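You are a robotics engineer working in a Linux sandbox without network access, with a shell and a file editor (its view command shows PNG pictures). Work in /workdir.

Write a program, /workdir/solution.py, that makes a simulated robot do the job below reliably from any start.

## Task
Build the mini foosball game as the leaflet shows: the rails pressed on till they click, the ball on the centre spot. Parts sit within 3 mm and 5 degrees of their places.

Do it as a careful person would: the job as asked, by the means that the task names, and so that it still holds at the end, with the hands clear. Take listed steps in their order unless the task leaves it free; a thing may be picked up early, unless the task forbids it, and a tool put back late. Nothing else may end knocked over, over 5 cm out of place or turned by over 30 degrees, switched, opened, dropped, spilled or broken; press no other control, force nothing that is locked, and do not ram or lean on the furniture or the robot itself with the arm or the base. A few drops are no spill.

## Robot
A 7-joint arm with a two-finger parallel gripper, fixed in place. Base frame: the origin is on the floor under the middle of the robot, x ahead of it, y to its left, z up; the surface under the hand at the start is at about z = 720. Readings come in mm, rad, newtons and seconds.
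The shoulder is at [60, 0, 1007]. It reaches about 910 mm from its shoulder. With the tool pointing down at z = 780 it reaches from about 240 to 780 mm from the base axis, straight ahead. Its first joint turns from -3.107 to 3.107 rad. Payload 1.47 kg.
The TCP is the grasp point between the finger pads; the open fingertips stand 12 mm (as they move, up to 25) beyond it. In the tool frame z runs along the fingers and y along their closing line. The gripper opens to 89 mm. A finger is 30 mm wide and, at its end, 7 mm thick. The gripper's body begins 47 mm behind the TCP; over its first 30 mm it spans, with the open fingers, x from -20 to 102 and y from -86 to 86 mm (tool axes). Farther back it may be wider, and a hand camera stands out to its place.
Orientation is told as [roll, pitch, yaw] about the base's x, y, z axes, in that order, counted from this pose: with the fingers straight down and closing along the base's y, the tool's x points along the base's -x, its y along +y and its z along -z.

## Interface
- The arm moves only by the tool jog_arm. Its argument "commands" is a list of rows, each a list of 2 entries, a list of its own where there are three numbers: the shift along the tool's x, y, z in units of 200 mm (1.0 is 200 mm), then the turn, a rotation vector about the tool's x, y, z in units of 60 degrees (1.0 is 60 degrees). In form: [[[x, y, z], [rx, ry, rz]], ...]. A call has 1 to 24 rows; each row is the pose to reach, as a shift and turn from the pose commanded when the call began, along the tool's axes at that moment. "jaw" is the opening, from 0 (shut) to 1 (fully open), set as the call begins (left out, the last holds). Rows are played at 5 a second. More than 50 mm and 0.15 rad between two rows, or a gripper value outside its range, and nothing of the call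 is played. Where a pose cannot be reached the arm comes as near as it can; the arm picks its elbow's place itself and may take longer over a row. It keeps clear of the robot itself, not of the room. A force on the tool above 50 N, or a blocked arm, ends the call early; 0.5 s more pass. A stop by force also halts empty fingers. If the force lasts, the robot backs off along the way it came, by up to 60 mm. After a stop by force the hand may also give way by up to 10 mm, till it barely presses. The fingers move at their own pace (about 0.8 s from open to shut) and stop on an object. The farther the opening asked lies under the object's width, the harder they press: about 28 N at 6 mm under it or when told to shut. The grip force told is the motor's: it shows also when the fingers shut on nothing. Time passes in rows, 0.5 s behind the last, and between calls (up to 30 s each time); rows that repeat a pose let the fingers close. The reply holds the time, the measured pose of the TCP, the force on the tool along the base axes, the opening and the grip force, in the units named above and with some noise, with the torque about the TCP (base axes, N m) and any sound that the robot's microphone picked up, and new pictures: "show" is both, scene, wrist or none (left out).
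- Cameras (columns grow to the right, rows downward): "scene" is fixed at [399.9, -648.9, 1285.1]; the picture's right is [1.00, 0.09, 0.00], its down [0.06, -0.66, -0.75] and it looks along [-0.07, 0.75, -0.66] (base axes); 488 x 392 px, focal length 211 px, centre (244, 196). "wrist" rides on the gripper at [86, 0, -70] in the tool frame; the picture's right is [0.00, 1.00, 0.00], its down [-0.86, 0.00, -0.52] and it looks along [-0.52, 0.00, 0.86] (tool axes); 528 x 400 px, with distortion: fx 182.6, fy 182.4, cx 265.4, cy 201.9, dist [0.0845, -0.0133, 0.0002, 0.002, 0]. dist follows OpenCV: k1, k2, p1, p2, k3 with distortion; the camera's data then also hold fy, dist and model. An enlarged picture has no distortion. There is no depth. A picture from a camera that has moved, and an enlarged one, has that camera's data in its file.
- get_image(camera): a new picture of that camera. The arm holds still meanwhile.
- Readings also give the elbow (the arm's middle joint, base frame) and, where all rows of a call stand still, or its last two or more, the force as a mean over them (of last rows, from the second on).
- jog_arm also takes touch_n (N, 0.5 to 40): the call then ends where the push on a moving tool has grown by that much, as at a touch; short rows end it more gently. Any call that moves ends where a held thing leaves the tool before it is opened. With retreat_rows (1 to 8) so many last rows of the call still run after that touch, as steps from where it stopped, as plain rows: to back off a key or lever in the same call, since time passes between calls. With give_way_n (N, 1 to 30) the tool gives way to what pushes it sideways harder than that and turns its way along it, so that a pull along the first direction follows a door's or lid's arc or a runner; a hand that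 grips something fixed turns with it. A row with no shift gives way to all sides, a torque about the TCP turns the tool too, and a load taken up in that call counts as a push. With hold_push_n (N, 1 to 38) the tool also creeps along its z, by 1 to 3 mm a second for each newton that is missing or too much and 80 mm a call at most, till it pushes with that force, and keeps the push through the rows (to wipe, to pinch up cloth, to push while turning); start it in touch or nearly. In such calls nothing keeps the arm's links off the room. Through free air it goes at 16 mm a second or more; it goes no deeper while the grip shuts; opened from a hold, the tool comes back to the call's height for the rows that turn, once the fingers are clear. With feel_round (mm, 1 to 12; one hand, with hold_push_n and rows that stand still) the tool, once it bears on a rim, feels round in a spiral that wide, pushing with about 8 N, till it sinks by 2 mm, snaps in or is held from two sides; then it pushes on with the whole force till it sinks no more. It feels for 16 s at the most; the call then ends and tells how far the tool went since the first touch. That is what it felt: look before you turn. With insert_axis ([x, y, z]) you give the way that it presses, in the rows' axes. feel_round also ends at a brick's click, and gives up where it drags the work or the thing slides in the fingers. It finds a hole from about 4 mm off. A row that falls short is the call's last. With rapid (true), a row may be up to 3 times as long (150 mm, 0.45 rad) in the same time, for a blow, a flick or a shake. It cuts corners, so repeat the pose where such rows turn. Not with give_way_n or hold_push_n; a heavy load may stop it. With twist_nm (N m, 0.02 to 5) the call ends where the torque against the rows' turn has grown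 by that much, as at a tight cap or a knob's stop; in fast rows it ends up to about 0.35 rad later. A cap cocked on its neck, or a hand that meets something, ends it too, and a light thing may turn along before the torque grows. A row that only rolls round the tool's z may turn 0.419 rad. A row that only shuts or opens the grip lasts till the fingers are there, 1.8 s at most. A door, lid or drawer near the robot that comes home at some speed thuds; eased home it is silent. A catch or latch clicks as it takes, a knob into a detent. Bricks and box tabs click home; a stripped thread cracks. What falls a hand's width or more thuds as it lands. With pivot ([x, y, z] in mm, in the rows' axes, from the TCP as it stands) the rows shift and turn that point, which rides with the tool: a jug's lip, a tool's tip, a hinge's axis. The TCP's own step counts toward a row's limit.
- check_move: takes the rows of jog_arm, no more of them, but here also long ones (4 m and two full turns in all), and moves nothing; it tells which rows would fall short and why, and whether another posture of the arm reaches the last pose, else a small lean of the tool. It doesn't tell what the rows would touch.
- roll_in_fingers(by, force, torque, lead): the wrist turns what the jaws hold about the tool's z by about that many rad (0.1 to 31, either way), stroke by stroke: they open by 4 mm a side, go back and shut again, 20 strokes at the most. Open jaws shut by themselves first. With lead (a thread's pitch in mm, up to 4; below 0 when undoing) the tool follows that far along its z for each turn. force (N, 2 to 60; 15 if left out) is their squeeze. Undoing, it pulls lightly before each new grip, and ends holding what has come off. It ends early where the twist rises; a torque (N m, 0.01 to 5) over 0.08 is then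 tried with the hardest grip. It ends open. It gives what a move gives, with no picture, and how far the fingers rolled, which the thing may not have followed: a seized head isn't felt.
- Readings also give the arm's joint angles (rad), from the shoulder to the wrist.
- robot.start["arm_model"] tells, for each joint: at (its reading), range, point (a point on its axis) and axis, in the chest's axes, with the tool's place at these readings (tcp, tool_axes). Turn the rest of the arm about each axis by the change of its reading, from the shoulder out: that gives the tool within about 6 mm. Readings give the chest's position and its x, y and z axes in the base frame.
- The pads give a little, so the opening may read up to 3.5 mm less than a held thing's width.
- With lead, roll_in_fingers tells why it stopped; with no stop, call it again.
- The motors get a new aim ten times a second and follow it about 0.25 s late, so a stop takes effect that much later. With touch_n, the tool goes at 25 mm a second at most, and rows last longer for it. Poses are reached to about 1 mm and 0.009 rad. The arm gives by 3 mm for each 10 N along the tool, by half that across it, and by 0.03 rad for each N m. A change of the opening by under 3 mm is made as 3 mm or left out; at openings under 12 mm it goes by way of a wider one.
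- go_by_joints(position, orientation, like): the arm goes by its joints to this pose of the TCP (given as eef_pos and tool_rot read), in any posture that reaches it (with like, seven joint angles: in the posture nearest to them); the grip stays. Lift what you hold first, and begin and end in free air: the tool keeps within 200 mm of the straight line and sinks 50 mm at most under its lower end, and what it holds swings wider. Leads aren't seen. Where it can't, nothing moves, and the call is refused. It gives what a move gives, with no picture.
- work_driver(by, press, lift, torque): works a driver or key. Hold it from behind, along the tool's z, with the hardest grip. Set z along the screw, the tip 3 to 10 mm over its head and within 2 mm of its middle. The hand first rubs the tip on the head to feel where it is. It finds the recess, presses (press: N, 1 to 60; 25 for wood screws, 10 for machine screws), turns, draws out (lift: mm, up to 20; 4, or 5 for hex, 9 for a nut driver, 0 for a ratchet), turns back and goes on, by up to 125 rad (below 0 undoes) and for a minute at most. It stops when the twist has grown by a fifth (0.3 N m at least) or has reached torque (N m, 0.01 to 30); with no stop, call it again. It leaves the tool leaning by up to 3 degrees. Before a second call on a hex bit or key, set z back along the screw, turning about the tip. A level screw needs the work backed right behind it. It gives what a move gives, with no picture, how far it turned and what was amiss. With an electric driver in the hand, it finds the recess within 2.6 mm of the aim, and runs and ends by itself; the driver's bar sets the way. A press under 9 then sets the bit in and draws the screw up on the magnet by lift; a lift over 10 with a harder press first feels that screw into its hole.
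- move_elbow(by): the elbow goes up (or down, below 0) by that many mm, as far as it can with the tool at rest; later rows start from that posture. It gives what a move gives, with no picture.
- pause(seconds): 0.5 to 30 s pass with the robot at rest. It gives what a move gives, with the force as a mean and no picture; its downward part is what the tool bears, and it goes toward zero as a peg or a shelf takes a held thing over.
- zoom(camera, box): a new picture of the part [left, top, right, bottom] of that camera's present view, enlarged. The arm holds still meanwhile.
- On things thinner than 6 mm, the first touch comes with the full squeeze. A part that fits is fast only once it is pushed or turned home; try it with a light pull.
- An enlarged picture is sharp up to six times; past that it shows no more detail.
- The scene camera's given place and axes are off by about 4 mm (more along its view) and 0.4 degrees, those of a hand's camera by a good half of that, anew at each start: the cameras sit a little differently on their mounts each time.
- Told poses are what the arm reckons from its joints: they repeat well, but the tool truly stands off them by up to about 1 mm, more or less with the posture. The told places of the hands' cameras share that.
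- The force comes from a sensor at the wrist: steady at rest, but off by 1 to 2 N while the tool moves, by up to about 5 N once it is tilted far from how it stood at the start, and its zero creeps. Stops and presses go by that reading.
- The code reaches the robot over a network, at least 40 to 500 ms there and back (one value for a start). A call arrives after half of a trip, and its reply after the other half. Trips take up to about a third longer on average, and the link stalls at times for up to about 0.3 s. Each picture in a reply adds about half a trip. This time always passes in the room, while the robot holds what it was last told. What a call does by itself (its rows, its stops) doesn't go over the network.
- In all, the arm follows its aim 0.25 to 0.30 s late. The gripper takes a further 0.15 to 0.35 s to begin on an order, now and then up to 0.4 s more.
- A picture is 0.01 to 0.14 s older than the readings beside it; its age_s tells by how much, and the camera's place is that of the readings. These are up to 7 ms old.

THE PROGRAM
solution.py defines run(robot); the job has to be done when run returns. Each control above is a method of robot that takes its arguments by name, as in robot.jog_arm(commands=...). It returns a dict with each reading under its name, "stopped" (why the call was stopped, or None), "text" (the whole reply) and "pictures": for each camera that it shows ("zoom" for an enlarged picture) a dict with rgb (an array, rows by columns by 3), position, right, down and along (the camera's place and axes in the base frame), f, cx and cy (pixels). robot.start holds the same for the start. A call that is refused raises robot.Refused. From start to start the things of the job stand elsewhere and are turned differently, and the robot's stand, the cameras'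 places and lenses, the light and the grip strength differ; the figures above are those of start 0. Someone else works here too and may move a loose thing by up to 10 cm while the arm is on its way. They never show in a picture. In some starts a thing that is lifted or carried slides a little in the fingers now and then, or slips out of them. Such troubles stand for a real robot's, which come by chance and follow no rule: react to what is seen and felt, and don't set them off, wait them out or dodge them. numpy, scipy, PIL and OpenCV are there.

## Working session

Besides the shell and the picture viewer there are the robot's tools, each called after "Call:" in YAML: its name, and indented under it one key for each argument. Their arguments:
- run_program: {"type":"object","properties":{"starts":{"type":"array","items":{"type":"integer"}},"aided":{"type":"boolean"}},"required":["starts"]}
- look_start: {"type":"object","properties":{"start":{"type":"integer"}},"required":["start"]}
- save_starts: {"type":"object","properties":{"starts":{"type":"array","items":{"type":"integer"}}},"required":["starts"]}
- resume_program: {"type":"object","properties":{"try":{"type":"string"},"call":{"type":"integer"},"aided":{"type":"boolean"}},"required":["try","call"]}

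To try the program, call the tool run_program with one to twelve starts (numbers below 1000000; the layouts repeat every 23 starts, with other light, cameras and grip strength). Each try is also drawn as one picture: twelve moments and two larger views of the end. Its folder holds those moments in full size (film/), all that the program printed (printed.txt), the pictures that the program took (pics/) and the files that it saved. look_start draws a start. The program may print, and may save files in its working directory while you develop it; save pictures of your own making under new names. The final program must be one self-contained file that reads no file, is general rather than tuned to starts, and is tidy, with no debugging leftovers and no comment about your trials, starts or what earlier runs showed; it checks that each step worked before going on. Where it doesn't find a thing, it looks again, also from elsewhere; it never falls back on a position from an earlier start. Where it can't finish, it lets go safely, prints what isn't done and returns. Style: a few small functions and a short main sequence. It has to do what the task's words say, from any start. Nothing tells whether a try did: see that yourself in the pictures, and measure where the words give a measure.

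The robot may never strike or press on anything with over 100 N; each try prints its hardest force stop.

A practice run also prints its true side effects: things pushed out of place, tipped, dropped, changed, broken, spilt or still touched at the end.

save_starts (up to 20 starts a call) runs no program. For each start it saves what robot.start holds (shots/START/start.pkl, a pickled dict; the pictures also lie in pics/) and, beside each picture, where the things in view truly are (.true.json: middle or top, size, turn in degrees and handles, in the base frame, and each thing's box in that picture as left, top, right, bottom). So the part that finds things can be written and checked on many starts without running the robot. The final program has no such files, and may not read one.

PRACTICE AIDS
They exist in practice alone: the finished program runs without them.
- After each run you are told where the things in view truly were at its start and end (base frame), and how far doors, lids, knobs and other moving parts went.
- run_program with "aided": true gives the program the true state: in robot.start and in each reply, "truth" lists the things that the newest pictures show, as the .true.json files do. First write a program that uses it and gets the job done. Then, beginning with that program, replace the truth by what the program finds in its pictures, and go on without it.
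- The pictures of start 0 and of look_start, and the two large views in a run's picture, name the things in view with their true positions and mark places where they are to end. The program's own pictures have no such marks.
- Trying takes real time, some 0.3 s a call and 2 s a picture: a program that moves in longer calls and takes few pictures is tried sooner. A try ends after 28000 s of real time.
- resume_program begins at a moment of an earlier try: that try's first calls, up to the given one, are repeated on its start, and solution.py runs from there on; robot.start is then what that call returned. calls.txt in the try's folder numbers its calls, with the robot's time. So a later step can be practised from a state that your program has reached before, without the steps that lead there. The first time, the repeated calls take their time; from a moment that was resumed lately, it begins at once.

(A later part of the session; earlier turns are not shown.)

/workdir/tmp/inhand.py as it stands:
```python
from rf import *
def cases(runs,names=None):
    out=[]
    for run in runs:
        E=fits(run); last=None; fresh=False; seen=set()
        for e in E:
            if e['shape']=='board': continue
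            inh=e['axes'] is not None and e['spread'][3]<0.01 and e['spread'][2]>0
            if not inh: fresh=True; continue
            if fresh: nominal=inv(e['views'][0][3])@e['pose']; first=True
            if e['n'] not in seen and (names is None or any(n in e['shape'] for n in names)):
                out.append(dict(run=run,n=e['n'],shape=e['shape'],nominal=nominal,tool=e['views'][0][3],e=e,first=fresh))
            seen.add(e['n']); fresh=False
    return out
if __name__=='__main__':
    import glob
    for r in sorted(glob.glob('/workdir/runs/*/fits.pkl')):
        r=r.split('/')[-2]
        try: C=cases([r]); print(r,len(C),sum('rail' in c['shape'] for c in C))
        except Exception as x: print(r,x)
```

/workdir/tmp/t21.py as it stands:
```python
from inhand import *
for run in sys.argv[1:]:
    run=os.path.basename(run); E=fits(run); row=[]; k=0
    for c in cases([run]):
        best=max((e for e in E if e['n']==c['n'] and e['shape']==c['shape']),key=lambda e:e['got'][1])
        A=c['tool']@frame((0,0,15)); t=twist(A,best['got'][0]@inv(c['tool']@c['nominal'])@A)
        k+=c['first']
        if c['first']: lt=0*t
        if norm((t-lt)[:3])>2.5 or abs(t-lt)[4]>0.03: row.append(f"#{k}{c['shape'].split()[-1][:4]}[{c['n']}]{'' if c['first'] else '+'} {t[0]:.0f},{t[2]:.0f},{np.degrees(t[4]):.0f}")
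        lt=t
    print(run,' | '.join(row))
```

```bash
cd /workdir && cat src/60_world.py src/70_hand.py
```

```text
# ---------------------------------------------------------------- where things are

CLEAR = 832.0
SEARCH_ORDER = (SIDE_WALL, RED_WALL, BLUE_WALL, RED_THREE, BLUE_THREE, RED_TWO, BLUE_TWO, LONG_RAIL, SHORT_RAIL,
                POST, BALL)


class World:
    """The board, the parts that are built in (placed on the board) and the loose ones (placed in the room)."""

    def __init__(self, robot):
        self.arm = Arm(robot)
        self.camera = Camera(self.arm)
        self.board, self.built, self.loose, self.surveys = None, [], [], 0

    def things(self):
        return [(BOARD, self.board), *((shape, self.board @ spot) for shape, spot in self.built), *self.loose]

    def solids(self):
        return [(shape.boxes, pose) for shape, pose in self.things()]

    def forget(self, shape, pose):
        self.loose = [(kind, other) for kind, other in self.loose if kind is not shape or apart(shape, pose, other) > 1]

    def bench(self):
        """Axes under the board's middle, with y away from the robot."""
        away = self.board[:3, 1] @ (self.board[:3, 3] - self.arm.shoulder)
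        return self.board @ turned(PI * (away < 0), (0, 0, -24))

    def steps(self):
        """The leaflet's steps; of two like parts, the one on the robot's side comes first."""
        facing = inv(self.board) @ raised(self.bench(), 24)
        return [(shape, facing @ spot if len(shape.twins) > 1 else spot) for shape, spot in STEPS]

    def view_of(self, target, spin, away, lean=0.0):
        with suppress(Trouble):
            self.arm.travel(self.camera.stance(np.array(target), spin, away, lean), CLEAR + 60)
        return self.camera.look()

    def find_board(self):
        """Looks where the scene camera suggests, and then all along the robot's front."""
        hint = Search(BOARD, [self.camera.scene()], frame(self.arm.shoulder), (750, 750), cell=8.0).guesses()[0]
        bearing = self.arm.polar(self.arm.pose)[0]
        spots = [hint, *(turned(bearing + turn, self.arm.shoulder) @ frame((520, 0, 0)) for turn in (0, 0.7, -0.7))]
        for spot in spots:
            view = self.view_of((*spot[:2, 3], TABLE), 0, 380)
            for self.board in Search(BOARD, [view], spot, (350, 350), cell=5.0).find():
                return
        raise Trouble("the board was not found")

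    def calibrate(self):
        """Finds how the camera truly sits on the hand, from the board seen in several directions."""
        marks, seen = BOARD.edges[::10, :3], []
        for spin, away, lean in ((0, 200, 0.3), (1.2, 230, 0), (2.5, 230, 0.15), (0, 260, -0.2), (-1.5, 230, 0)):
            view = self.view_of(self.board[:3, 3], spin, away, lean)
            pose = fit(BOARD, self.board, [view], (16, 16, 0, 0, 0, 0.05))[0]
            pose, support = fit(BOARD, pose, [view], (2, 2, 8, 0.015, 0.015, 0.01))
            if support > 0.45:
                shown = marks[view.sees(put(pose, marks))]
                seen.append((view, shown, view.pixels(put(pose, shown))))

        def misses(values):
            error, board = frame(values[:3], values[3:6]), self.board @ turned(values[9], values[6:9])
            pixels = [view.pixels(put(view.pose @ inv(view.pose @ error) @ board, shown)) - at
                      for view, shown, at in seen]
            return np.r_[0.3 * np.vstack(pixels).ravel(), values[:3] / 3, values[3:6] / 0.007, values[8] / 0.5]

        if len(seen) < 3:
            raise Trouble("the board was not seen well enough")
        values = least_squares(misses, np.zeros(10), x_scale="jac", loss="soft_l1").x
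        self.camera.mount = self.camera.mount @ frame(values[:3], values[3:6])
        self.board = self.board @ turned(values[9], values[6:9])

    def track_board(self, view, held=(), shift=4):
        """Measures the board anew in a close view."""
        others = [*self.solids()[1:], *held]
        pose, support = fit(BOARD, self.board, [view], (shift, shift, 1.5, 0, 0, shift / 200), others=others)
        if support < 0.4:
            raise Trouble("the board is not where it was")
        self.board = pose

    def check_board(self):
        try:
            self.track_board(self.view_of(self.board[:3, 3], 0, 250), shift=16)
        except Trouble:
            self.find_board()

    def survey(self):
        """Looks over the whole bench from both sides, each time from other places, and lists the loose parts."""
        bench, views, side = self.bench(), [], (-1) ** self.surveys
        for spin, y, order in ((0, -50, 1), (2.6 * side, -130, -1)):
            views += [self.view_of(put(bench, (x - 40 * (side < 0), y, 0)), spin, 360)
                      for x in np.linspace(-500, 460, 7)[::order]]
        self.loose, self.surveys = [], self.surveys + 1
        for shape in SEARCH_ORDER:
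            missing = sum(kind is shape for kind, _ in STEPS) - sum(kind is shape for kind, _ in self.built)
            if missing:
                search = Search(shape, views, bench @ frame((0, -50, 0)), (760, 350), self.solids(), 4.0)
                self.loose += [(shape, pose) for pose in search.find(missing)]

    def locate(self, shape):
        """Where such parts lie."""
        for _ in range(2):
            if not any(kind is shape for kind, _ in self.loose):
                self.survey()
        poses = [pose for kind, pose in self.loose if kind is shape]
        if not poses:
            raise Trouble("it was not found")
        return poses

    def search_near(self, shape, spot):
        """Looks round about for a part that has been moved or has fallen; returns its pose in a list, if found."""
        along = self.bench()[:2, 0]
        views = [self.view_of((*(spot[:2] + shift * along), TABLE), spin, 320)
                 for spin, shift in ((0, -120), (0, 120), (1.3, 0), (2.6, 120), (2.6, -120))]
        found = Search(shape, views, frame(spot), (300, 300), self.solids()).find()
        self.loose += [(shape, pose) for pose in found]
        return found

    def inspect(self, shape, spot):
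        """Measures a part against the board, from above and from beside; returns its pose, if it is about there."""
        arm, views = self.arm, []
        for side in (0, 70):
            arm.line(max((arm.pose @ frame((0, way, 0)) for way in (-side, side)), key=arm.spare_reach))
            views.append(self.camera.look())
            self.track_board(views[-1], [(shape.boxes, self.board @ spot)])
            views[-1].pose, views[-1].hand = inv(self.board) @ views[-1].pose, inv(self.board) @ views[-1].hand
        others = [(kind.boxes, place) for kind, place in self.built]
        fits = [fit(shape, spot, views, (shift, shift, shift, 5 * turn, turn, turn), others=others)
                for shift, turn in ((2, 0.01), (8, 0.05))]
        pose, support = max(fits[0], (fits[1][0], fits[1][1] - 0.03), key=lambda result: result[1])
        if support < 0.3:
            raise Trouble("it is not seen in its place")
        return pose


# ---------------------------------------------------------------- choosing a grip

Grip = namedtuple("Grip", "tool width dislike")


def grips(shape):
    """The ways to hold an upright part, with the tool's pose in the part's axes."""
    leans = 0.18 * np.arange(-4, 5)
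    for (rank, (x, z)), flip, lean in product(enumerate(shape.holds), shape.flips, leans):
        pad = (x, 0, z + 10 * np.cos(lean) + 15.5 * abs(np.sin(lean)))
        tool = frame(pad, (0, lean, 0)) @ turned(flip) @ DOWN @ frame((0, 0, 10 - fingertip(shape.width)))
        yield Grip(tool, shape.width, 0.7 * rank + 10 * lean ** 2)


def strain(arm, tool, opening, points):
    """How awkward a tool pose is: near the arm's limits, or with the hand near the table or these points."""
    boxes, local = hand_boxes(opening), put(inv(tool), points)
    lowest = put(tool, vertices(boxes[:2]))[..., 2].min() - TABLE
    room = distance(local[norm(local, axis=1) < 190], boxes).min(initial=lowest - 10)
    spare = min(arm.spare_reach(tool), arm.spare_reach(raised(tool, 100)) + 10)
    shortfalls = np.array([(35 - spare) / 12, -spare, (abs(arm.polar(tool)[3]) - 2.4) / 0.2, 5 - room])
    return np.sum(np.maximum(shortfalls, 0) ** 2)


def obstacles(world):
    """Points on all known things, and on the leaflet's stand behind the board."""
    behind = lattice(spaced(-330, 330, 12), [0], spaced(0, 270, 12))
    behind[:, 1] = 120 + 0.45 * behind[:, 2]
    return np.vstack([put(world.bench(), behind), *(put(pose, shape.edges[:, :3]) for shape, pose in world.things())])


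def plan(hand, shape, sources, goals, choices):
    """Chooses a part, a grip and a goal so that the hand has room and reach at both ends."""
    points, plans = obstacles(hand.world), []
    for grip in choices:
        placing = [strain(hand.arm, goal @ grip.tool, grip.width + 12, points) for goal in goals]
        for pose in (source @ twin for source in sources for twin in shape.twins):
            tool = pose @ grip.tool
            cost = grip.dislike + min(placing) + strain(hand.arm, tool, grip.width + 12, points)
            cost += 20 * sum(norm(twist(tool, other) / (15, 15, 15, 0.3, 0.3, 0.3)) < 1 for other in hand.missed)
            plans.append((cost, pose, grip, goals[np.argmin(placing)]))
    cost, *best = min(plans, key=lambda entry: entry[0])
    if cost > 150:
        raise Trouble("it is out of reach")
    return best


# ---------------------------------------------------------------- taking and placing

class Hand:
    """Handles one part at a time. self.held is its pose in the tool frame, self.home where it was taken."""

    def __init__(self, world):
        self.world, self.arm, self.camera = world, world.arm, world.camera
        self.shape, self.held, self.home, self.width, self.missed = None, None, None, 0, []

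    def holding(self):
        return self.held is not None and -4.5 < self.arm.opening - self.width < 1.5

    def check(self):
        if not self.holding():
            raise Trouble("it is not in the fingers")

    def approach(self, shape, pose, grip):
        """Comes down over a part, measuring it twice on the way; returns its pose."""
        for height, shift in ((CLEAR + 50, 7), (put(pose, shape.corners)[:, 2].max() + 45, 3)):
            tool = pose @ grip.tool
            hover = raised(tool, height - tool[2, 3])
            if shift > 3:
                self.arm.travel(hover, height, jaw=(grip.width + 12) / FULL_OPENING)
            elif self.arm.line(hover, touch_n=5):
                raise Trouble("the hand met something")
            rating, seen = measure(shape, pose, self.camera.study(shape, pose, 400), shift, self.world.solids())
            if rating < 0.06:
                raise Trouble("it is not where it was")
            pose = min((seen @ twin for twin in shape.twins), key=lambda other: norm(twist(pose, other)[3:]))
        return pose

    def grasp(self, shape, pose, grip):
        self.world.forget(shape, pose)
        self.shape, self.width = shape, grip.width
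        self.home = self.approach(shape, pose, grip)
        tool = self.home @ grip.tool
        self.missed.append(tool)
        heights = np.linspace(self.arm.pose[2, 3] - tool[2, 3], 0, 14)
        if self.arm.follow([raised(tool, height) for height in heights], touch_n=5):
            raise Trouble("the fingers met something")
        self.arm.jaws(max(0, grip.width - 9))
        self.held = inv(grip.tool)
        self.check()
        self.missed.pop()

    def clear_of(self, pose):
        """The tool pose that has the part over this pose, high enough to pass over everything."""
        tool = pose @ inv(self.held)
        lowest = min(put(pose, self.shape.corners)[:, 2].min(), put(tool, vertices(hand_boxes(self.width)))[..., 2].min())
        return raised(tool, CLEAR - lowest)

    def carry(self, pose):
        top = self.clear_of(self.arm.pose @ self.held)
        self.arm.rise(min(self.arm.pose[2, 3] + 25, top[2, 3]), step=5)
        self.arm.rise(top[2, 3])
        self.check()
        self.arm.swing(self.clear_of(pose))

    def measure(self, turn=0.005):
        """Finds the part's pose in the fingers from close views; it may have slid down, or turned that much."""
        for _ in range(3):
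            self.check()
            tool, before = self.arm.pose, self.held
            views = self.camera.study(self.shape, tool @ before)
            fits = [fit(self.shape, raised(tool @ before, -sunk), views, (slide, 0.5, slide, 0.001, turn, 0.001),
                        tool @ frame((0, 0, 15))) for sunk, slide in ((0, 2), (4, 5), (11, 5), (18, 5))]
            pose, support = max((fits[0][0], fits[0][1] + 0.02), *fits, key=lambda result: result[1])
            self.held = inv(tool) @ pose
            if support > 0.3 and apart(self.shape, before, self.held) < 5:
                return
            turn = turn if support > 0.3 else 0.1
        raise Trouble("it is not seen in the fingers")

    def over(self, pose, above, along=0, dip=0):
        """The tool pose that has the part above the pose, shifted along itself and with one end dipped."""
        return pose @ frame((along, 0, above), (0, dip / self.shape.corners[-1, 0], 0)) @ inv(self.held)

    def enter(self, seat):
        """Leads the part into its guides; between two posts one end goes first. Tells whether it went freely."""
        stops = [(7, -1.3, 4.5), (-0.5, -1.3, 4.5), (-0.5, 1.3, 4.5), (-5, 1.3, 0), (-7, 0, 0)]
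        stops = np.array(stops if self.shape.between_posts else [(2.5, 0, 0), (-8, 0, 0)]) + (self.shape.entry, 0, 0)
        path = [row for one, other in zip(stops, stops[1:]) for row in np.linspace(one, other, 6)[1:]]
        self.arm.settle(self.over(seat, *stops[0]), self.held)
        torque = np.array(self.arm.reply["wrist_torque"])
        touched = self.arm.follow([self.over(seat, *row) for row in path], touch_n=4)
        return not touched and abs((self.arm.reply["wrist_torque"] - torque) @ self.arm.pose[:3, 1]) < 0.2

    def insert(self, spot):
        """Carries the part to its spot on the board, lowers it until it is borne, and lets go."""
        arm, world, entry = self.arm, self.world, self.shape.entry
        self.carry(world.board @ spot)
        for attempt in range(5):
            self.measure(0.1 if attempt else 0.005)
            arm.line(self.over(world.board @ spot, entry + 8), 8, touch_n=5)
            world.track_board(self.camera.look(), [(self.shape.boxes, arm.pose @ self.held)])
            self.measure()
            seat = world.board @ spot
            if self.enter(seat):
                arm.line(self.over(seat, -0.5), 4, touch_n=6)
            elif self.shape is POST and arm.pose[2, 3] < self.over(seat, entry + 1.5)[2, 3]:
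                arm.follow([arm.pose] * 2, hold_push_n=8, feel_round=2, insert_axis=list(-arm.pose[2, :3]))
            self.check()
            if arm.pose[2, 3] - self.over(seat, 0)[2, 3] < 4:
                return self.let_go()
            arm.line(self.over(seat, entry + 20), 10)
        raise Trouble("it does not go in")

    def lower(self, pose):
        """Lowers the part toward the pose until it is borne, and lets go."""
        if not self.arm.line(raised(pose, 20) @ inv(self.held), 10, touch_n=5):
            self.arm.line(raised(pose, -8) @ inv(self.held), 2, touch_n=3)
        self.check()
        self.let_go()

    def move(self, shape, pose, goals, choices):
        """Sets a loose part down elsewhere."""
        pose, grip, goal = plan(self, shape, [pose], goals, choices)
        self.grasp(shape, pose, grip)
        self.carry(goal)
        self.measure()
        self.lower(goal)
        self.world.loose.append((shape, goal))

    def let_go(self):
        self.held = None
        self.arm.jaws(self.width + 10)
        self.arm.rise(self.arm.pose[2, 3] + 30, step=6)
        self.arm.rise(CLEAR + 40)

    def give_up(self):
        """Frees the hand; a part that is still in it goes back to where it was taken. Tells where to look for it."""
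        spot = self.arm.pose[:3, 3]
        with suppress(Trouble):
            if self.holding():
                self.carry(self.home)
                spot = self.home[:3, 3]
                self.lower(self.home)
        with suppress(Trouble):
            self.let_go()
        return spot

    def press(self, spot, clicks):
        """Presses a rail down with shut fingers, harder and harder, until there is one more click."""
        arm = self.arm
        for along in (0, 50, -50):
            if arm.clicks > clicks:
                return
            top = self.world.board @ spot @ frame((along, 0, 16 + fingertip(0)))
            tool = min((top @ turned(flip) @ DOWN for flip in (0, PI)),
                       key=lambda pose: strain(arm, pose, 0, np.zeros((0, 3))) + norm(twist(arm.pose, pose)[3:]))
            arm.travel(raised(tool, 25), CLEAR + 30, jaw=0)
            arm.line(raised(tool, -5), 3, touch_n=4)
            with suppress(Trouble):
                while arm.clicks == clicks and arm.reply["force"][2] < 44 and abs(arm.pose[2, 3] - tool[2, 3]) < 5:
                    arm.follow([frame(np.multiply(arm.reply["force"], (0.15, 0.15, 0)) - 2.5 * UP) @ arm.pose])
            arm.line(raised(tool, 60), 10)
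        if arm.clicks == clicks:
            raise Trouble("it does not click")
```

```bash
cd /workdir && cat src/90_run.py; cat dbg/log.py; cat build.sh ed.py lg.sh sm.sh
```

```text
# ---------------------------------------------------------------- the job

REACH = 695.0


def draw_board(world, hand):
    """Draws the board nearer by its first side wall, if the place of the other is out of reach."""
    out = put(world.bench(), (0, 87, 0))[:2] - world.arm.shoulder[:2]
    if norm(out) < REACH + 10:
        return
    shift = frame((*(out * (REACH / norm(out) - 1)), 0))
    for shape, pose in world.loose:
        if distance(put(inv(shift @ world.board) @ pose, shape.filling), BOARD.boxes).min() < 12:
            hand.move(shape, pose, [shift @ pose @ twin for twin in shape.twins], grips(shape))
    wall = world.board @ world.built[-1][1]
    choices = [grip for grip in grips(SIDE_WALL) if abs(grip.tool[0, 3]) < 20]
    pose, grip, _ = plan(hand, SIDE_WALL, [wall], [shift @ wall @ twin for twin in SIDE_WALL.twins], choices)
    world.arm.travel(raised(pose @ grip.tool, 60), CLEAR + 50, jaw=(grip.width + 12) / FULL_OPENING)
    if world.arm.line(pose @ grip.tool, 5, touch_n=5):
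        raise Trouble("the fingers met something")
    world.arm.jaws(0)
    before = world.arm.pose
    world.arm.line(shift @ before, 4, touch_n=30)
    world.board = frame((*(world.arm.pose - before)[:2, 3], 0)) @ world.board
    hand.let_go()
    world.check_board()


def seated(shape, pose, spot):
    miss = twist(spot, pose)
    return norm(miss[:2]) < 2.2 and abs(miss[2]) < 3.5 and (shape is BALL or norm(miss[3:]) < 0.08)


def build(world, hand, shape, spot):
    """Brings one part to its spot, and starts over whenever a check fails."""
    found, reason = [], "it does not sit right"
    for _ in range(8):
        sources, hand.shape = found or world.locate(shape), shape
        try:
            if shape is SIDE_WALL and world.built[-1][0] is SIDE_WALL:
                draw_board(world, hand)
            goals = [world.board @ spot @ twin for twin in shape.twins]
            pose, grip, goal = plan(hand, shape, sources, goals, grips(shape))
            hand.grasp(shape, pose, grip)
            hand.insert(inv(world.board) @ goal)
            pose = world.inspect(shape, spot)
            if seated(shape, pose, spot):
                return world.built.append((shape, spot))
            found = [world.board @ pose]
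        except Trouble as trouble:
            reason, last_seen = trouble, hand.give_up()
            world.check_board()
            found = world.search_near(hand.shape, last_seen)
            found = found if hand.shape is shape else []
    raise Trouble(reason)


def run(robot):
    world = World(robot)
    hand, done = Hand(world), 0
    try:
        world.arm.straighten()
        world.find_board()
        world.calibrate()
        for shape, spot in world.steps():
            clicks = world.arm.clicks
            build(world, hand, shape, spot)
            if shape in (LONG_RAIL, SHORT_RAIL):
                hand.press(spot, clicks)
            done += 1
    except Trouble as trouble:
        print(f"Stopped: {trouble}. Not done: {', '.join(shape.name for shape, _ in STEPS[done:])}.")
        hand.give_up()
    with suppress(Trouble):
        world.arm.rise(CLEAR + 120)


# ======== debugging hooks
import time as _time, pickle as _pickle, traceback as _tb, re as _re
_L=open('log.txt','w'); _F=open('fits.pkl','wb'); _S=dict(t=0,n=0,truth=[],views=0)
def LOG(*a): print(f"[{_S['n']} {_S['t']:.0f}]",*a,file=_L,flush=True)
def _f(v,n=1): return '('+' '.join(f'{x:.{n}f}' for x in np.ravel(v))+')'
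def _tw(a,b): t=twist(a,b); return _f(t[:3],2)+_f(np.degrees(t[3:]),2)
class _Robot:
    def __init__(s,r):
        s.r=r; s.start=r.start; s.Refused=r.Refused
    def __getattr__(s,k):
        def call(**kw):
            r=getattr(s.r,k)(**kw); _S['n']+=1; _S['t']=r.get('t',_S['t'])
            if r.get('truth'): _S['truth']=r['truth']
            if r.get('pictures'): _S['views']+=1
            if k not in('zoom','get_image','check_move'):
                o={a:(round(b,2) if isinstance(b,float) else b) for a,b in kw.items() if a not in('commands','insert_axis','position','orientation','like')}
                extra=[l for l in r['text'].split('\n') if not _re.match(r'(t|eef_pos|tool_rot|force|wrist_torque|gripper_width|finger_force|joint angles|elbow|chest position|chest axes|joints allow[^:]*|mean force):',l) and l.strip()]
                LOG('  .',k,len(kw.get('commands',())),o or '',_f(r['eef_pos']),_f(np.degrees(r['tool_rot'])),'F',_f(r['force']),'T',_f(r['wrist_torque'],2),'w',r['gripper_width'],'J3/7',_f(np.array(r['joint angles'])[[2,6]],2),' | '.join(extra).replace('the force on the tool changed by as much as was asked; the commanded pose now lies on the row\'s line, as far along as the tool got','TOUCH')[:400])
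            return r
        return call
def _wrap(name,after,owner=None):
    g=globals(); f=getattr(owner,name) if owner else g[name]
    def w(*a,**k):
        try: r=f(*a,**k)
        except Trouble as e: LOG('TROUBLE in',name,e); raise
        after(r,*a,**k); return r
    if owner: setattr(owner,name,w)
    else: g[name]=w
_depth=[0]
def _draw(view,shape,pose):
    im=view.rgb.clip(0,255).astype('u1')
    P=put(pose,shape.outline(put(inv(pose),view.pose[:3,3]))[:,:3]); P=P[view.sees(P)]
    for u,v in view.pixels(P): im[int(round(v)):,int(round(u)):][:2,:2]=(255,0,255)
    return im
def _fit_after(r,shape,pose,views,spread,axes=None,others=()):
    if len(views)<=4:
        _pickle.dump(dict(n=_S['n'],k=[v.k for v in views],shape=shape.name,pose=pose,got=r,spread=spread,axes=axes,others=others,views=[(v.focal,v.centre,v.pose,v.hand,v.opening) for v in views]),_F); _F.flush()
        if r[1]>=_S.get(('best',_S['n']),0):
            A=pose if axes is None else axes
            LOG('  fit',shape.name,len(views),_tw(A,r[0]@inv(pose)@A),round(r[1],2))
            _S[('best',_S['n'])]=r[1]; cv2.imwrite(f"v{_S['n']:04d}.jpg",np.hstack([_draw(v,shape,r[0]) for v in views])[...,::-1],[1,92])
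_V=[]
_wrap('__init__',lambda r,v,*a: (setattr(v,'k',_S['views']),_V.append(v),_V.__setitem__(slice(0,max(0,len(_V)-8)),[None]*max(0,len(_V)-8))),View)
_wrap('fit',_fit_after)
_wrap('measure',lambda r,shape,pose,views,*a,**k: len(views)<=4 and LOG(' measure',shape.name,round(r[0],2),_f(r[1][:3,3])))
_wrap('plan',lambda r,h,shape,*a,**k: LOG('PLAN',shape.name,_f(r[0][:3,3]),'grip',_f(r[1].tool[:3,3]),'lean',round(float(np.degrees(np.arccos(min(1,-(r[0]@r[1].tool)[2,2]))))),round(float(np.degrees(np.arccos(min(1,-(r[2]@r[1].tool)[2,2]))))),'spin',round(h.arm.polar(r[0]@r[1].tool)[3],2),round(h.arm.polar(r[2]@r[1].tool)[3],2)))
_wrap('survey',lambda r,w: LOG('SURVEY missing',[s.name for s in SEARCH_ORDER if sum(k is s for k,_ in STEPS)>sum(k is s for k,_ in w.things())]),World)
_wrap('find',lambda r,s,*a: LOG('FIND',s.shape.name,[(round(float(a),2),_f(p[:3,3],0),round(float(np.degrees(np.arccos(min(1,p[2,2])))))) for a,p in s.debug[:len(r)+2]]),Search)
_wrap('calibrate',lambda r,w: LOG('CAL',_f(w.camera.mount[:3,3],2),_f(Rotation.from_matrix(w.camera.mount[:3,:3]).as_rotvec(),5),_f(w.board[:3,3])),World)
_wrap('inspect',lambda r,w,shape,spot: LOG('INSPECT',shape.name,_tw(spot,r),round(_S.get(('best',_S['n']),0),2),'' if seated(shape,r,spot) else 'NOT SEATED'),World)
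for _n in ('grasp','insert','move','press'): _wrap(_n,lambda r,h,*a,_n=_n,**k: LOG(_n.upper(),h.shape.name,'done'),Hand)
_near=World.search_near
def _search_near(w,shape,spot):
    i=len(_V); r=_near(w,shape,spot)
    _pickle.dump(dict(shape=shape.name,spot=spot,things=[(s.name,p) for s,p in w.things()[:len(w.things())-len(r)]],found=r,truth=_S['truth'],views=[(v.rgb.astype('u1'),v.focal,v.centre,v.pose,v.hand,v.opening,v.k) for v in _V[i:]]),open(f"near{_S['n']:04d}.pkl",'wb')); return r
World.search_near=_search_near
_run=run
def run(robot):
    t0=_time.process_time()
    try: _run(_Robot(robot))
    except Exception: LOG(_tb.format_exc()); print(_tb.format_exc().strip().split('\n')[-1])
    LOG('END cpu',round(_time.process_time()-t0),'views',_S['views'])
#!/bin/bash
cd /workdir; cat src/[0-9]*.py "$@" > solution.py; python3 -m py_compile solution.py
def sub(p,a,b):
    p='/workdir/'+p; s=open(p).read(); assert s.count(a)==1,(p,a,s.count(a)); open(p,'w').write(s.replace(a,b))
def between(p,a,b,new):
    p='/workdir/'+p; s=open(p).read(); i=s.index(a); j=s.index(b,i+1) if b else len(s); open(p,'w').write(s[:i]+new+s[j:])
#!/bin/bash
# lg.sh run from to : the log's calls in that range
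awk -F'[][ ]' -v a=$2 -v b=$3 '$2>=a && $2<=b' /workdir/runs/$1/log.txt | sed 's/ J3.7 ([^)]*)//; s/jog_arm //; s/  */ /g' | cut -c1-${4:-190}
#!/bin/bash
# sm.sh runs... : troubles, sounds and ends
for r in "$@"; do r=$(basename $r); echo "== $r snaps $(grep -c 'heard: snap' /workdir/runs/$r/log.txt) feels $(grep -c feel_round /workdir/runs/$r/log.txt)"; grep -E 'TROUBLE|heard: [^s]|SURVEY missing ..[a-z]|NOT SEATED|MOVE|END|Error|Refused|left the tool|out of reach' /workdir/runs/$r/log.txt | sed -E 's/\. jog_arm.* (heard|stopped)/\1/; s/\. jog_arm.*out of reach.*/short/; s/  */ /g' | cut -c1-110; done
```

View /workdir/start0/pics/000_scene.png

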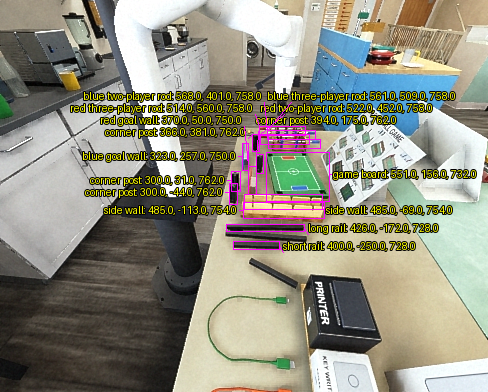

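```bash
cd /workdir && ls runs | tail -30; ls runs/023_start35 | grep -v '^v0' | head -30; cat tmp/t3.py tmp/t8.py tmp/ds.py; ls dbg tmp | head -150
```

```text
008_start7
009_start7
010_start7
011_start7
012_start30
012_start7
013_start30
014_start30
015_start30
016_start30
017_start30
018_start26
018_start28
018_start30
019_start26
019_start28
019_start30
019_start32
020_start8
021_start8
022_start26
023_start24
023_start25
023_start27
023_start29
023_start31
023_start32
023_start35
023_start43
023_start44
calls.txt
film
film.png
fits.pkl
log.txt
near0397.pkl
pics
printed.txt
solution.py
import os,sys,time; sys.path.insert(0,'/workdir/tmp')
from ds import *
cal=pickle.load(open('/workdir/tmp/cal.pkl','rb'))
ims=[]
for s in [int(a) for a in sys.argv[1:]] or STARTS:
    d,cam,views,T=load(s); X,B=cal[s]
    for v in views: v.pose=v.pose@X
    t0=time.time()
    near=-np.sign(B[:3,1]@(B[:3,3]-cam.arm.shoulder))
    taken=[(BOARD.boxes,B)]; items=[]
    print('==',s,end=' ')
    L=[(sh,sum(k is sh for k,_ in STEPS)) for sh in SEARCH_ORDER[:int(os.environ.get("N",99))]]
    for sh,n in L:
        A=Search(sh,views[5:15],B@frame((0,near*70,0)),(720,330),list(taken),4.0)
        F=A.find(n,.12); taken+=[(sh.boxes,p) for p in F]; items+=[(sh,p) for p in F]
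        ok=[r for r,p,*_ in A.debug if any(p is f for f in F)]
        other=[r for r,p,*_ in A.debug if not overlaps(sh,p,[(sh.boxes,f) for f in F])]
        print(f"{sh.name[:5]} {min(ok+[9]):.2f}/{max(other+[0]):.2f}",end='; ')
    for sh,n in L:
        F=[p for a,p in items if a is sh]
        tr=[t for t in T if t['name'] in NAMES and NAMES[t['name']] is sh]
        miss=[t for t in tr if not any(apart(sh,p,tpose(t))<8 or (sh is BALL and norm(p[:3,3]-t['centre'])<5) for p in F)]
        if miss or len(F)<n: print('MISS',sh.name,len(F),[t['tilt'] for t in miss],np.degrees(np.arcsin([p[2,0] for p in F])).round(),end='; ')
    print('t',round(time.time()-t0),flush=True)
    ims+=[draw(views[i],items) for i in (6,8,12)]
sheet(ims,'o',3)
from rf import *
import time
t0=time.time()
for s in range(23):
    d=pickle.load(open(f'/workdir/shots/{s}/start.pkl','rb')); arm=Arm(Fake(d)); p=d['pictures']['scene']
    b=[t for t in json.load(open(f'/workdir/shots/{s}/pics/000_scene.true.json'))['things']+json.load(open(f'/workdir/shots/{s}/pics/000_wrist.true.json'))['things'] if t['name']=='game board'][0]
    g=Search(BOARD,[View(p,camera_pose(p),arm.pose,arm.opening)],frame(arm.shoulder),(750,750),(),8.0).guesses()[0]
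    print(s,round(norm(g[:2,3]-b['centre'][:2])),end='; ')
print(time.time()-t0)
cal=pickle.load(open('/workdir/tmp/cal.pkl','rb'))
for s in STARTS:
    d,cam,views,T=load(s); X,B=cal[s]
    for k in (3,7):
        A=Search(BOARD,[views[k]],frame(B[:3,3]+(60,-40,0)),(330,330),(),5.0); f=A.find(1,.2)
        print(s,k,[round(apart(BOARD,p,B),1) for p in f],[round(r,2) for r,_ in A.debug[:2]],end='; ')
import sys,pickle,glob,json,re
sys.path.insert(0,'/workdir/tmp')
import numpy as np
src=''.join(open(f).read() for f in sorted(glob.glob('/workdir/src/[0-9]*.py')))
exec(compile(src,'solution','exec'))
STARTS=[1,2,4,6,7,10,12,17,20,21]
NAMES={'game board':BOARD,'corner post':POST,'side wall':SIDE_WALL,'red goal wall':RED_WALL,'blue goal wall':BLUE_WALL,'red two-player rod':RED_TWO,'red three-player rod':RED_THREE,'blue two-player rod':BLUE_TWO,'blue three-player rod':BLUE_THREE,'small ball':BALL,'long rail':LONG_RAIL,'short rail':SHORT_RAIL}
def tpose(t):
    s=NAMES[t['name']]; T=turned(np.radians(t['yaw']),t['centre'])
    if 'rod' in t['name']: return T@turned(PI/2)@frame((-22,0,12))@turned(0) if False else T@turned(-PI/2)@frame((-22,0,12))
    off={BOARD:(0,0,12),POST:(0,0,-42),SIDE_WALL:(0,0,-30),RED_WALL:(0,-10.5,-30),BLUE_WALL:(0,-10.5,-30),BALL:(0,0,0)}.get(s,(0,0,-8))
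    return T@frame(off)
class Fake:
    def __init__(s,start): s.start=start
def load(s):
    d=pickle.load(open(f'/workdir/runs/007_start{s}/data.pkl','rb'))
    cam=Camera(Arm(Fake(d['start'])))
    T={}
    for _,_,tr in d['log']:
        for t in tr: T[(t['name'],tuple(t['centre']))]=t
    views=[View(p,camera_pose(p),camera_pose(p)@inv(cam.mount),o) for p,o,_ in d['log']]
    return d,cam,views,list(T.values())
def draw(view,items,scale=1):
    im=cv2.resize(view.rgb,None,fx=scale,fy=scale,interpolation=cv2.INTER_CUBIC).clip(0,255).astype('u1')
    for shape,pose,*col in items:
        rows=shape.outline(put(inv(pose),view.pose[:3,3])); P=put(pose,rows[:,:3]); P=P[view.sees(P)]
        for u,v in (view.pixels(P)+.5)*scale-.5: im[int(round(v)),int(round(u))]=col[0] if col else (255,0,255)
    return im
def sheet(ims,name,cols):
    h=max(i.shape[0] for i in ims); w=max(i.shape[1] for i in ims)
    ims=[np.pad(i,((0,h-i.shape[0]),(0,w-i.shape[1]),(0,0))) for i in ims]
    ims+= [ims[0]*0]*(-len(ims)%cols)
    cv2.imwrite(f'/workdir/tmp/{name}.png',np.vstack([np.hstack(ims[i:i+cols]) for i in range(0,len(ims),cols)])[...,::-1])
class Ax:
    C=dict(k=(0,0,0),r=(255,0,0),b=(0,0,255),orange=(255,140,0),g=(0,160,0),y=(200,200,0),c=(0,200,200),m=(255,0,255))
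    def __init__(s,xr,yr,xt,yt,w=500,h=340):
        s.im=np.full((h,w,3),255,'u1'); s.xr,s.yr,s.w,s.h=xr,yr,w,h
        for x in np.arange(xr[0],xr[1],xt): u=s.at(x,yr[0])[0]; s.im[:,u]=220; cv2.putText(s.im,f'{x:.3g}',(u,h-3),0,.35,(0,0,0))
        for y in np.arange(yr[0]+yt,yr[1],yt): v=s.at(xr[0],y)[1]; s.im[v]=220; cv2.putText(s.im,f'{y:.3g}',(2,v),0,.35,(0,0,0))
    def at(s,x,y): return int((x-s.xr[0])/(s.xr[1]-s.xr[0])*(s.w-1)),int((s.yr[1]-y)/(s.yr[1]-s.yr[0])*(s.h-1))
    def plot(s,x,y,m='.',c='k',ms=3): cv2.circle(s.im,s.at(x,y),1 if ms>2 else 0,s.C[c],-1)
dbg:
collect.py
log.py
noise.py
rodlook.py
z.py

tmp:
a.png
a.txt
b.png
b.txt
base.py
c.png
cal.pkl
cal0.npy
calib0.py
ds.py
inhand.py
m.png
m1.py
m2.py
meas.py
mont.py
o.png
p00.png
p01.png
p02.png
p03.png
p04.png
p05.png
p06.png
p07.png
p08.png
p09.png
p10.png
poses.pkl
rf.py
rod.png
rod.py
rodfit.py
s.png
t1.py
t2.py
t20.py
t21.py
t22.py
t23.py
t3.py
t4.py
t5.py
t6.py
t7.py
t8.py
t9.py
truth.py
v1.py
v2.py
```

View /workdir/runs/023_start35/film.png

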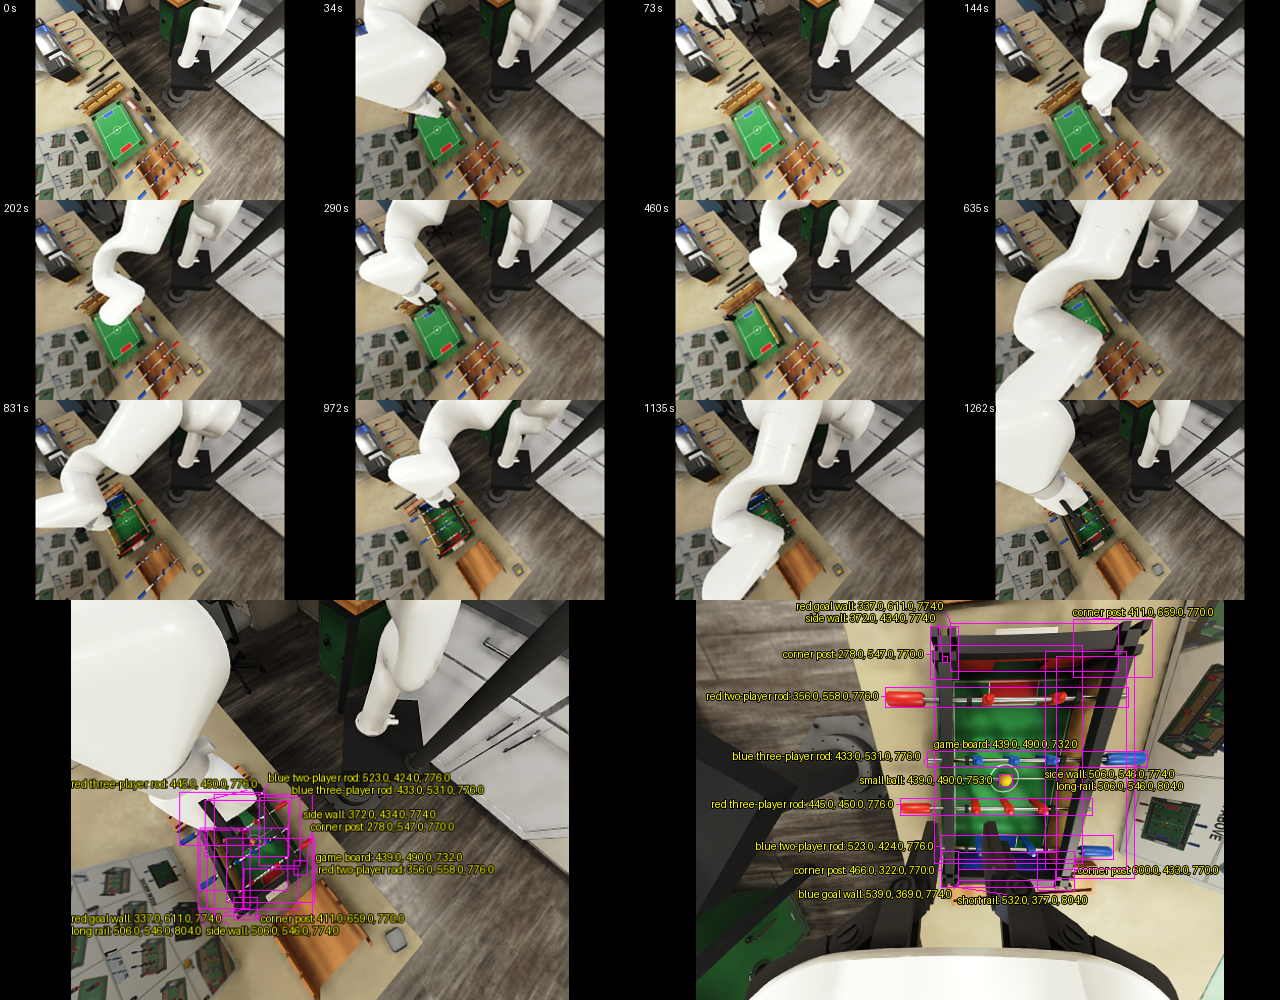

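```bash
cd /workdir && ./sm.sh runs/023_* runs/022_* ; cat runs/023_start35/printed.txt; python3 tmp/t21.py runs/023_* 2>&1 | tail -30
```

```text
== 023_start24 snaps 0 feels 1
[48 104] SURVEY missing ['corner post']
[59 164] stopped in row 10: the held thing left the tool; the commanded pose is now the measured one
[59 164] TROUBLE in insert it slipped out of the fingers
[189 438] SURVEY missing ['short rail', 'corner post']
[220 527] SURVEY missing ['corner post']
[222 561] END cpu 170 views 82
== 023_start25 snaps 0 feels 1
[147 362] stopped in row 19: the held thing left the tool; the commanded pose is now the measured one
[147 362] TROUBLE in insert it slipped out of the fingers
[191 459] SURVEY missing ['corner post']
[224 556] SURVEY missing ['corner post']
[226 590] END cpu 164 views 86
== 023_start27 snaps 4 feels 2
[600 972] END cpu 91 views 196
== 023_start29 snaps 4 feels 2
[606 1086] END cpu 92 views 196
== 023_start31 snaps 4 feels 1
[607 1014] END cpu 90 views 196
== 023_start32 snaps 4 feels 2
[605 1182] END cpu 92 views 199
== 023_start35 snaps 4 feels 2
[218 468] MOVE red goal wall done
[236 501] MOVE blue goal wall done
[379 754] TROUBLE in grasp the fingers met something
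[684 1262] END cpu 97 views 209
== 023_start43 snaps 4 feels 2
[334 680] short
[334 680] TROUBLE in insert the arm did not get there
[336 683] short
[343 700] short
[648 1260] END cpu 96 views 204
== 023_start44 snaps 4 feels 1
[416 734] TROUBLE in grasp the fingers met something
[469 821] INSPECT long rail (-0.14 0.82 6.63)(2.59 3.41 -0.05) 0.81 NOT SEATED
[663 1129] END cpu 93 views 221
== 022_start26 snaps 4 feels 3
[531 853] INSPECT short rail (2.72 0.47 7.94)(2.62 -5.87 0.24) 0.94 NOT SEATED
[609 974] TROUBLE in grasp it is not where it was
[656 1068] END cpu 88 views 217
023_start24 #2post[117]+ -1,2,0
023_start25 #1post[64] -0,6,-0
023_start27 #13rail[421] 0,3,0 | #14rail[463] -0,4,0
023_start29 
023_start31 #13rail[427] 1,4,-0
023_start32 #13rail[428] 0,5,0 | #14rail[470] -0,3,0 | #15rail[515] 0,3,-0
023_start35 #15rail[499] 0,4,0
023_start43 #13rail[464] -0,4,0
023_start44 #13rail[446] -2,4,-0 | #13rail[449]+ -3,15,-0 | #14rail[482] -1,3,0
```

```bash
cd /workdir && for r in runs/*; do if [ -f $r/log.txt ]; then n=$(grep -n 'left the tool\|not in the fingers' $r/log.txt | head -1 | cut -d: -f1); if [ -n "$n" ]; then echo "$r: $(head -$n $r/log.txt | grep PLAN | tail -1 | cut -c1-60) // $(sed -n ${n}p $r/log.txt | cut -c1-90)"; fi; fi; done; for r in runs/01[2-9]* runs/02*; do echo -n "$(basename $r):$(grep -c 'GRASP' $r/log.txt) "; done; echo; ./lg.sh 023_start25 138 150 170; cat runs/023_start25/printed.txt
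```

```text
runs/011_start7: [176 333] PLAN side wall 0.0 (553.6 179.2 724.0) grip (0.0 0 // [185 352]   . jog_arm 4  (554.7 179.4 891.0) F (0.2 0.1 -0.2) w 0.0 J3/7 (0.50 -0.28) hear
runs/019_start28: [554 960] PLAN short rail 0.0 (562.3 -23.2 720.0) grip (0.0  // [564 987]   . jog_arm 24  (510.2 107.7 860.1) (-0.2 0.0 -131.5) F (-0.2 -0.5 -0.4) T (0.10
runs/023_start24: [48 104] PLAN corner post (177.3 497.1 720.0) grip (0.0 0.0  // [59 164]   . jog_arm 24  (182.3 432.2 908.0) (0.2 0.0 -142.1) F (0.1 -0.2 -0.1) T (0.02 0.
runs/023_start25: [136 333] PLAN corner post (315.3 331.9 720.0) grip (0.0 0.0 // [147 362]   . jog_arm 22  (579.4 51.4 908.8) (-0.2 0.2 -85.1) F (0.0 0.0 0.1) T (0.02 0.00
012_start30:0 012_start7:0 013_start30: 014_start30:0 015_start30:0 016_start30:0 017_start30:0 018_start26:0 018_start28:0 018_start30:0 019_start26:0 019_start28:0 019_start30:0 019_start32:0 020_start8: 021_start8: 022_start26:18 023_start24:4 023_start25:4 023_start27:17 023_start29:17 023_start31:17 023_start32:17 023_start35:19 023_start43:18 023_start44:18 
[138 338] . go_by_joints 0 (488.9 14.9 977.2) (0.0 0.0 -91.8) F (0.1 0.1 -0.1) T (0.00 0.02 0.00) w 34.3 
[139 343] . 20 {'jaw': 0.4} (315.1 332.3 881.4) (-0.2 0.1 -11.3) F (0.0 -0.4 0.1) T (0.08 0.00 0.00) w 34.3 
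[140 343] fit corner post 1 (-0.01 -0.51 0.00)(0.00 0.00 -1.49) 0.78
[140 343] measure corner post 0.31 (315.2 331.4 720.0)
[141 346] . 2 {'touch_n': 5} (314.9 331.3 849.4) (0.1 -0.1 -13.0) F (-0.4 -0.2 0.0) T (0.05 -0.05 0.00) w 34.3 
[142 346] fit corner post 1 (0.44 -0.42 0.00)(0.00 0.00 -0.02) 0.77
[142 346] measure corner post 0.23 (315.5 330.9 720.0)
[143 351] . 14 {'touch_n': 5} (315.8 330.4 796.7) (0.1 -0.1 -12.9) F (-0.1 -0.1 0.2) T (0.03 0.00 0.00) w 34.3 
[144 354] . 3 {'jaw': 0.17} (315.9 330.4 797.2) (0.1 -0.1 -13.0) F (-0.3 0.0 0.2) T (0.02 -0.04 0.00) w 24.1 
[144 354] GRASP corner post done
[145 356] . 5 (316.1 330.6 821.8) (0.2 -0.1 -13.0) F (-0.2 0.1 -0.5) T (0.01 -0.03 0.00) w 24.1 
[146 358] . 4 (316.0 330.8 909.4) (0.1 -0.1 -13.0) F (-0.3 -0.1 -0.6) T (0.03 -0.03 0.00) w 24.1 
[147 362] . 22 (579.4 51.4 908.8) (-0.2 0.2 -85.1) F (0.0 0.0 0.1) T (0.02 0.00 0.00) w 13.3 heard: thud | stopped in row 19: the held thing left the tool; the commanded 
[147 362] TROUBLE in insert it slipped out of the fingers
[148 364] . 3 {'jaw': 0.38} (579.4 51.3 908.8) (-0.2 0.1 -85.1) F (-0.2 -0.1 0.1) T (0.03 -0.03 0.00) w 34.3 
[149 366] . 5 (579.1 51.2 939.3) (-0.2 0.1 -85.1) F (-0.3 -0.2 -0.2) T (0.04 -0.04 -0.01) w 34.3 
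[150 371] . 19 (503.3 157.2 924.0) (0.0 -0.2 -160.7) F (-0.3 -0.2 -0.1) T (0.04 -0.03 0.00) w 34.3 
Stopped: it was not found. Not done: corner post, side wall, side wall, red goal wall, blue goal wall, red 2-player rod, red 3-player rod, blue 3-player rod, blue 2-player rod, long rail, long rail, short rail, short rail, ball.grep: runs/013_start30/log.txt: No such file or directory
grep: runs/020_start8/log.txt: No such file or directory
grep: runs/021_start8/log.txt: No such file or directory
```

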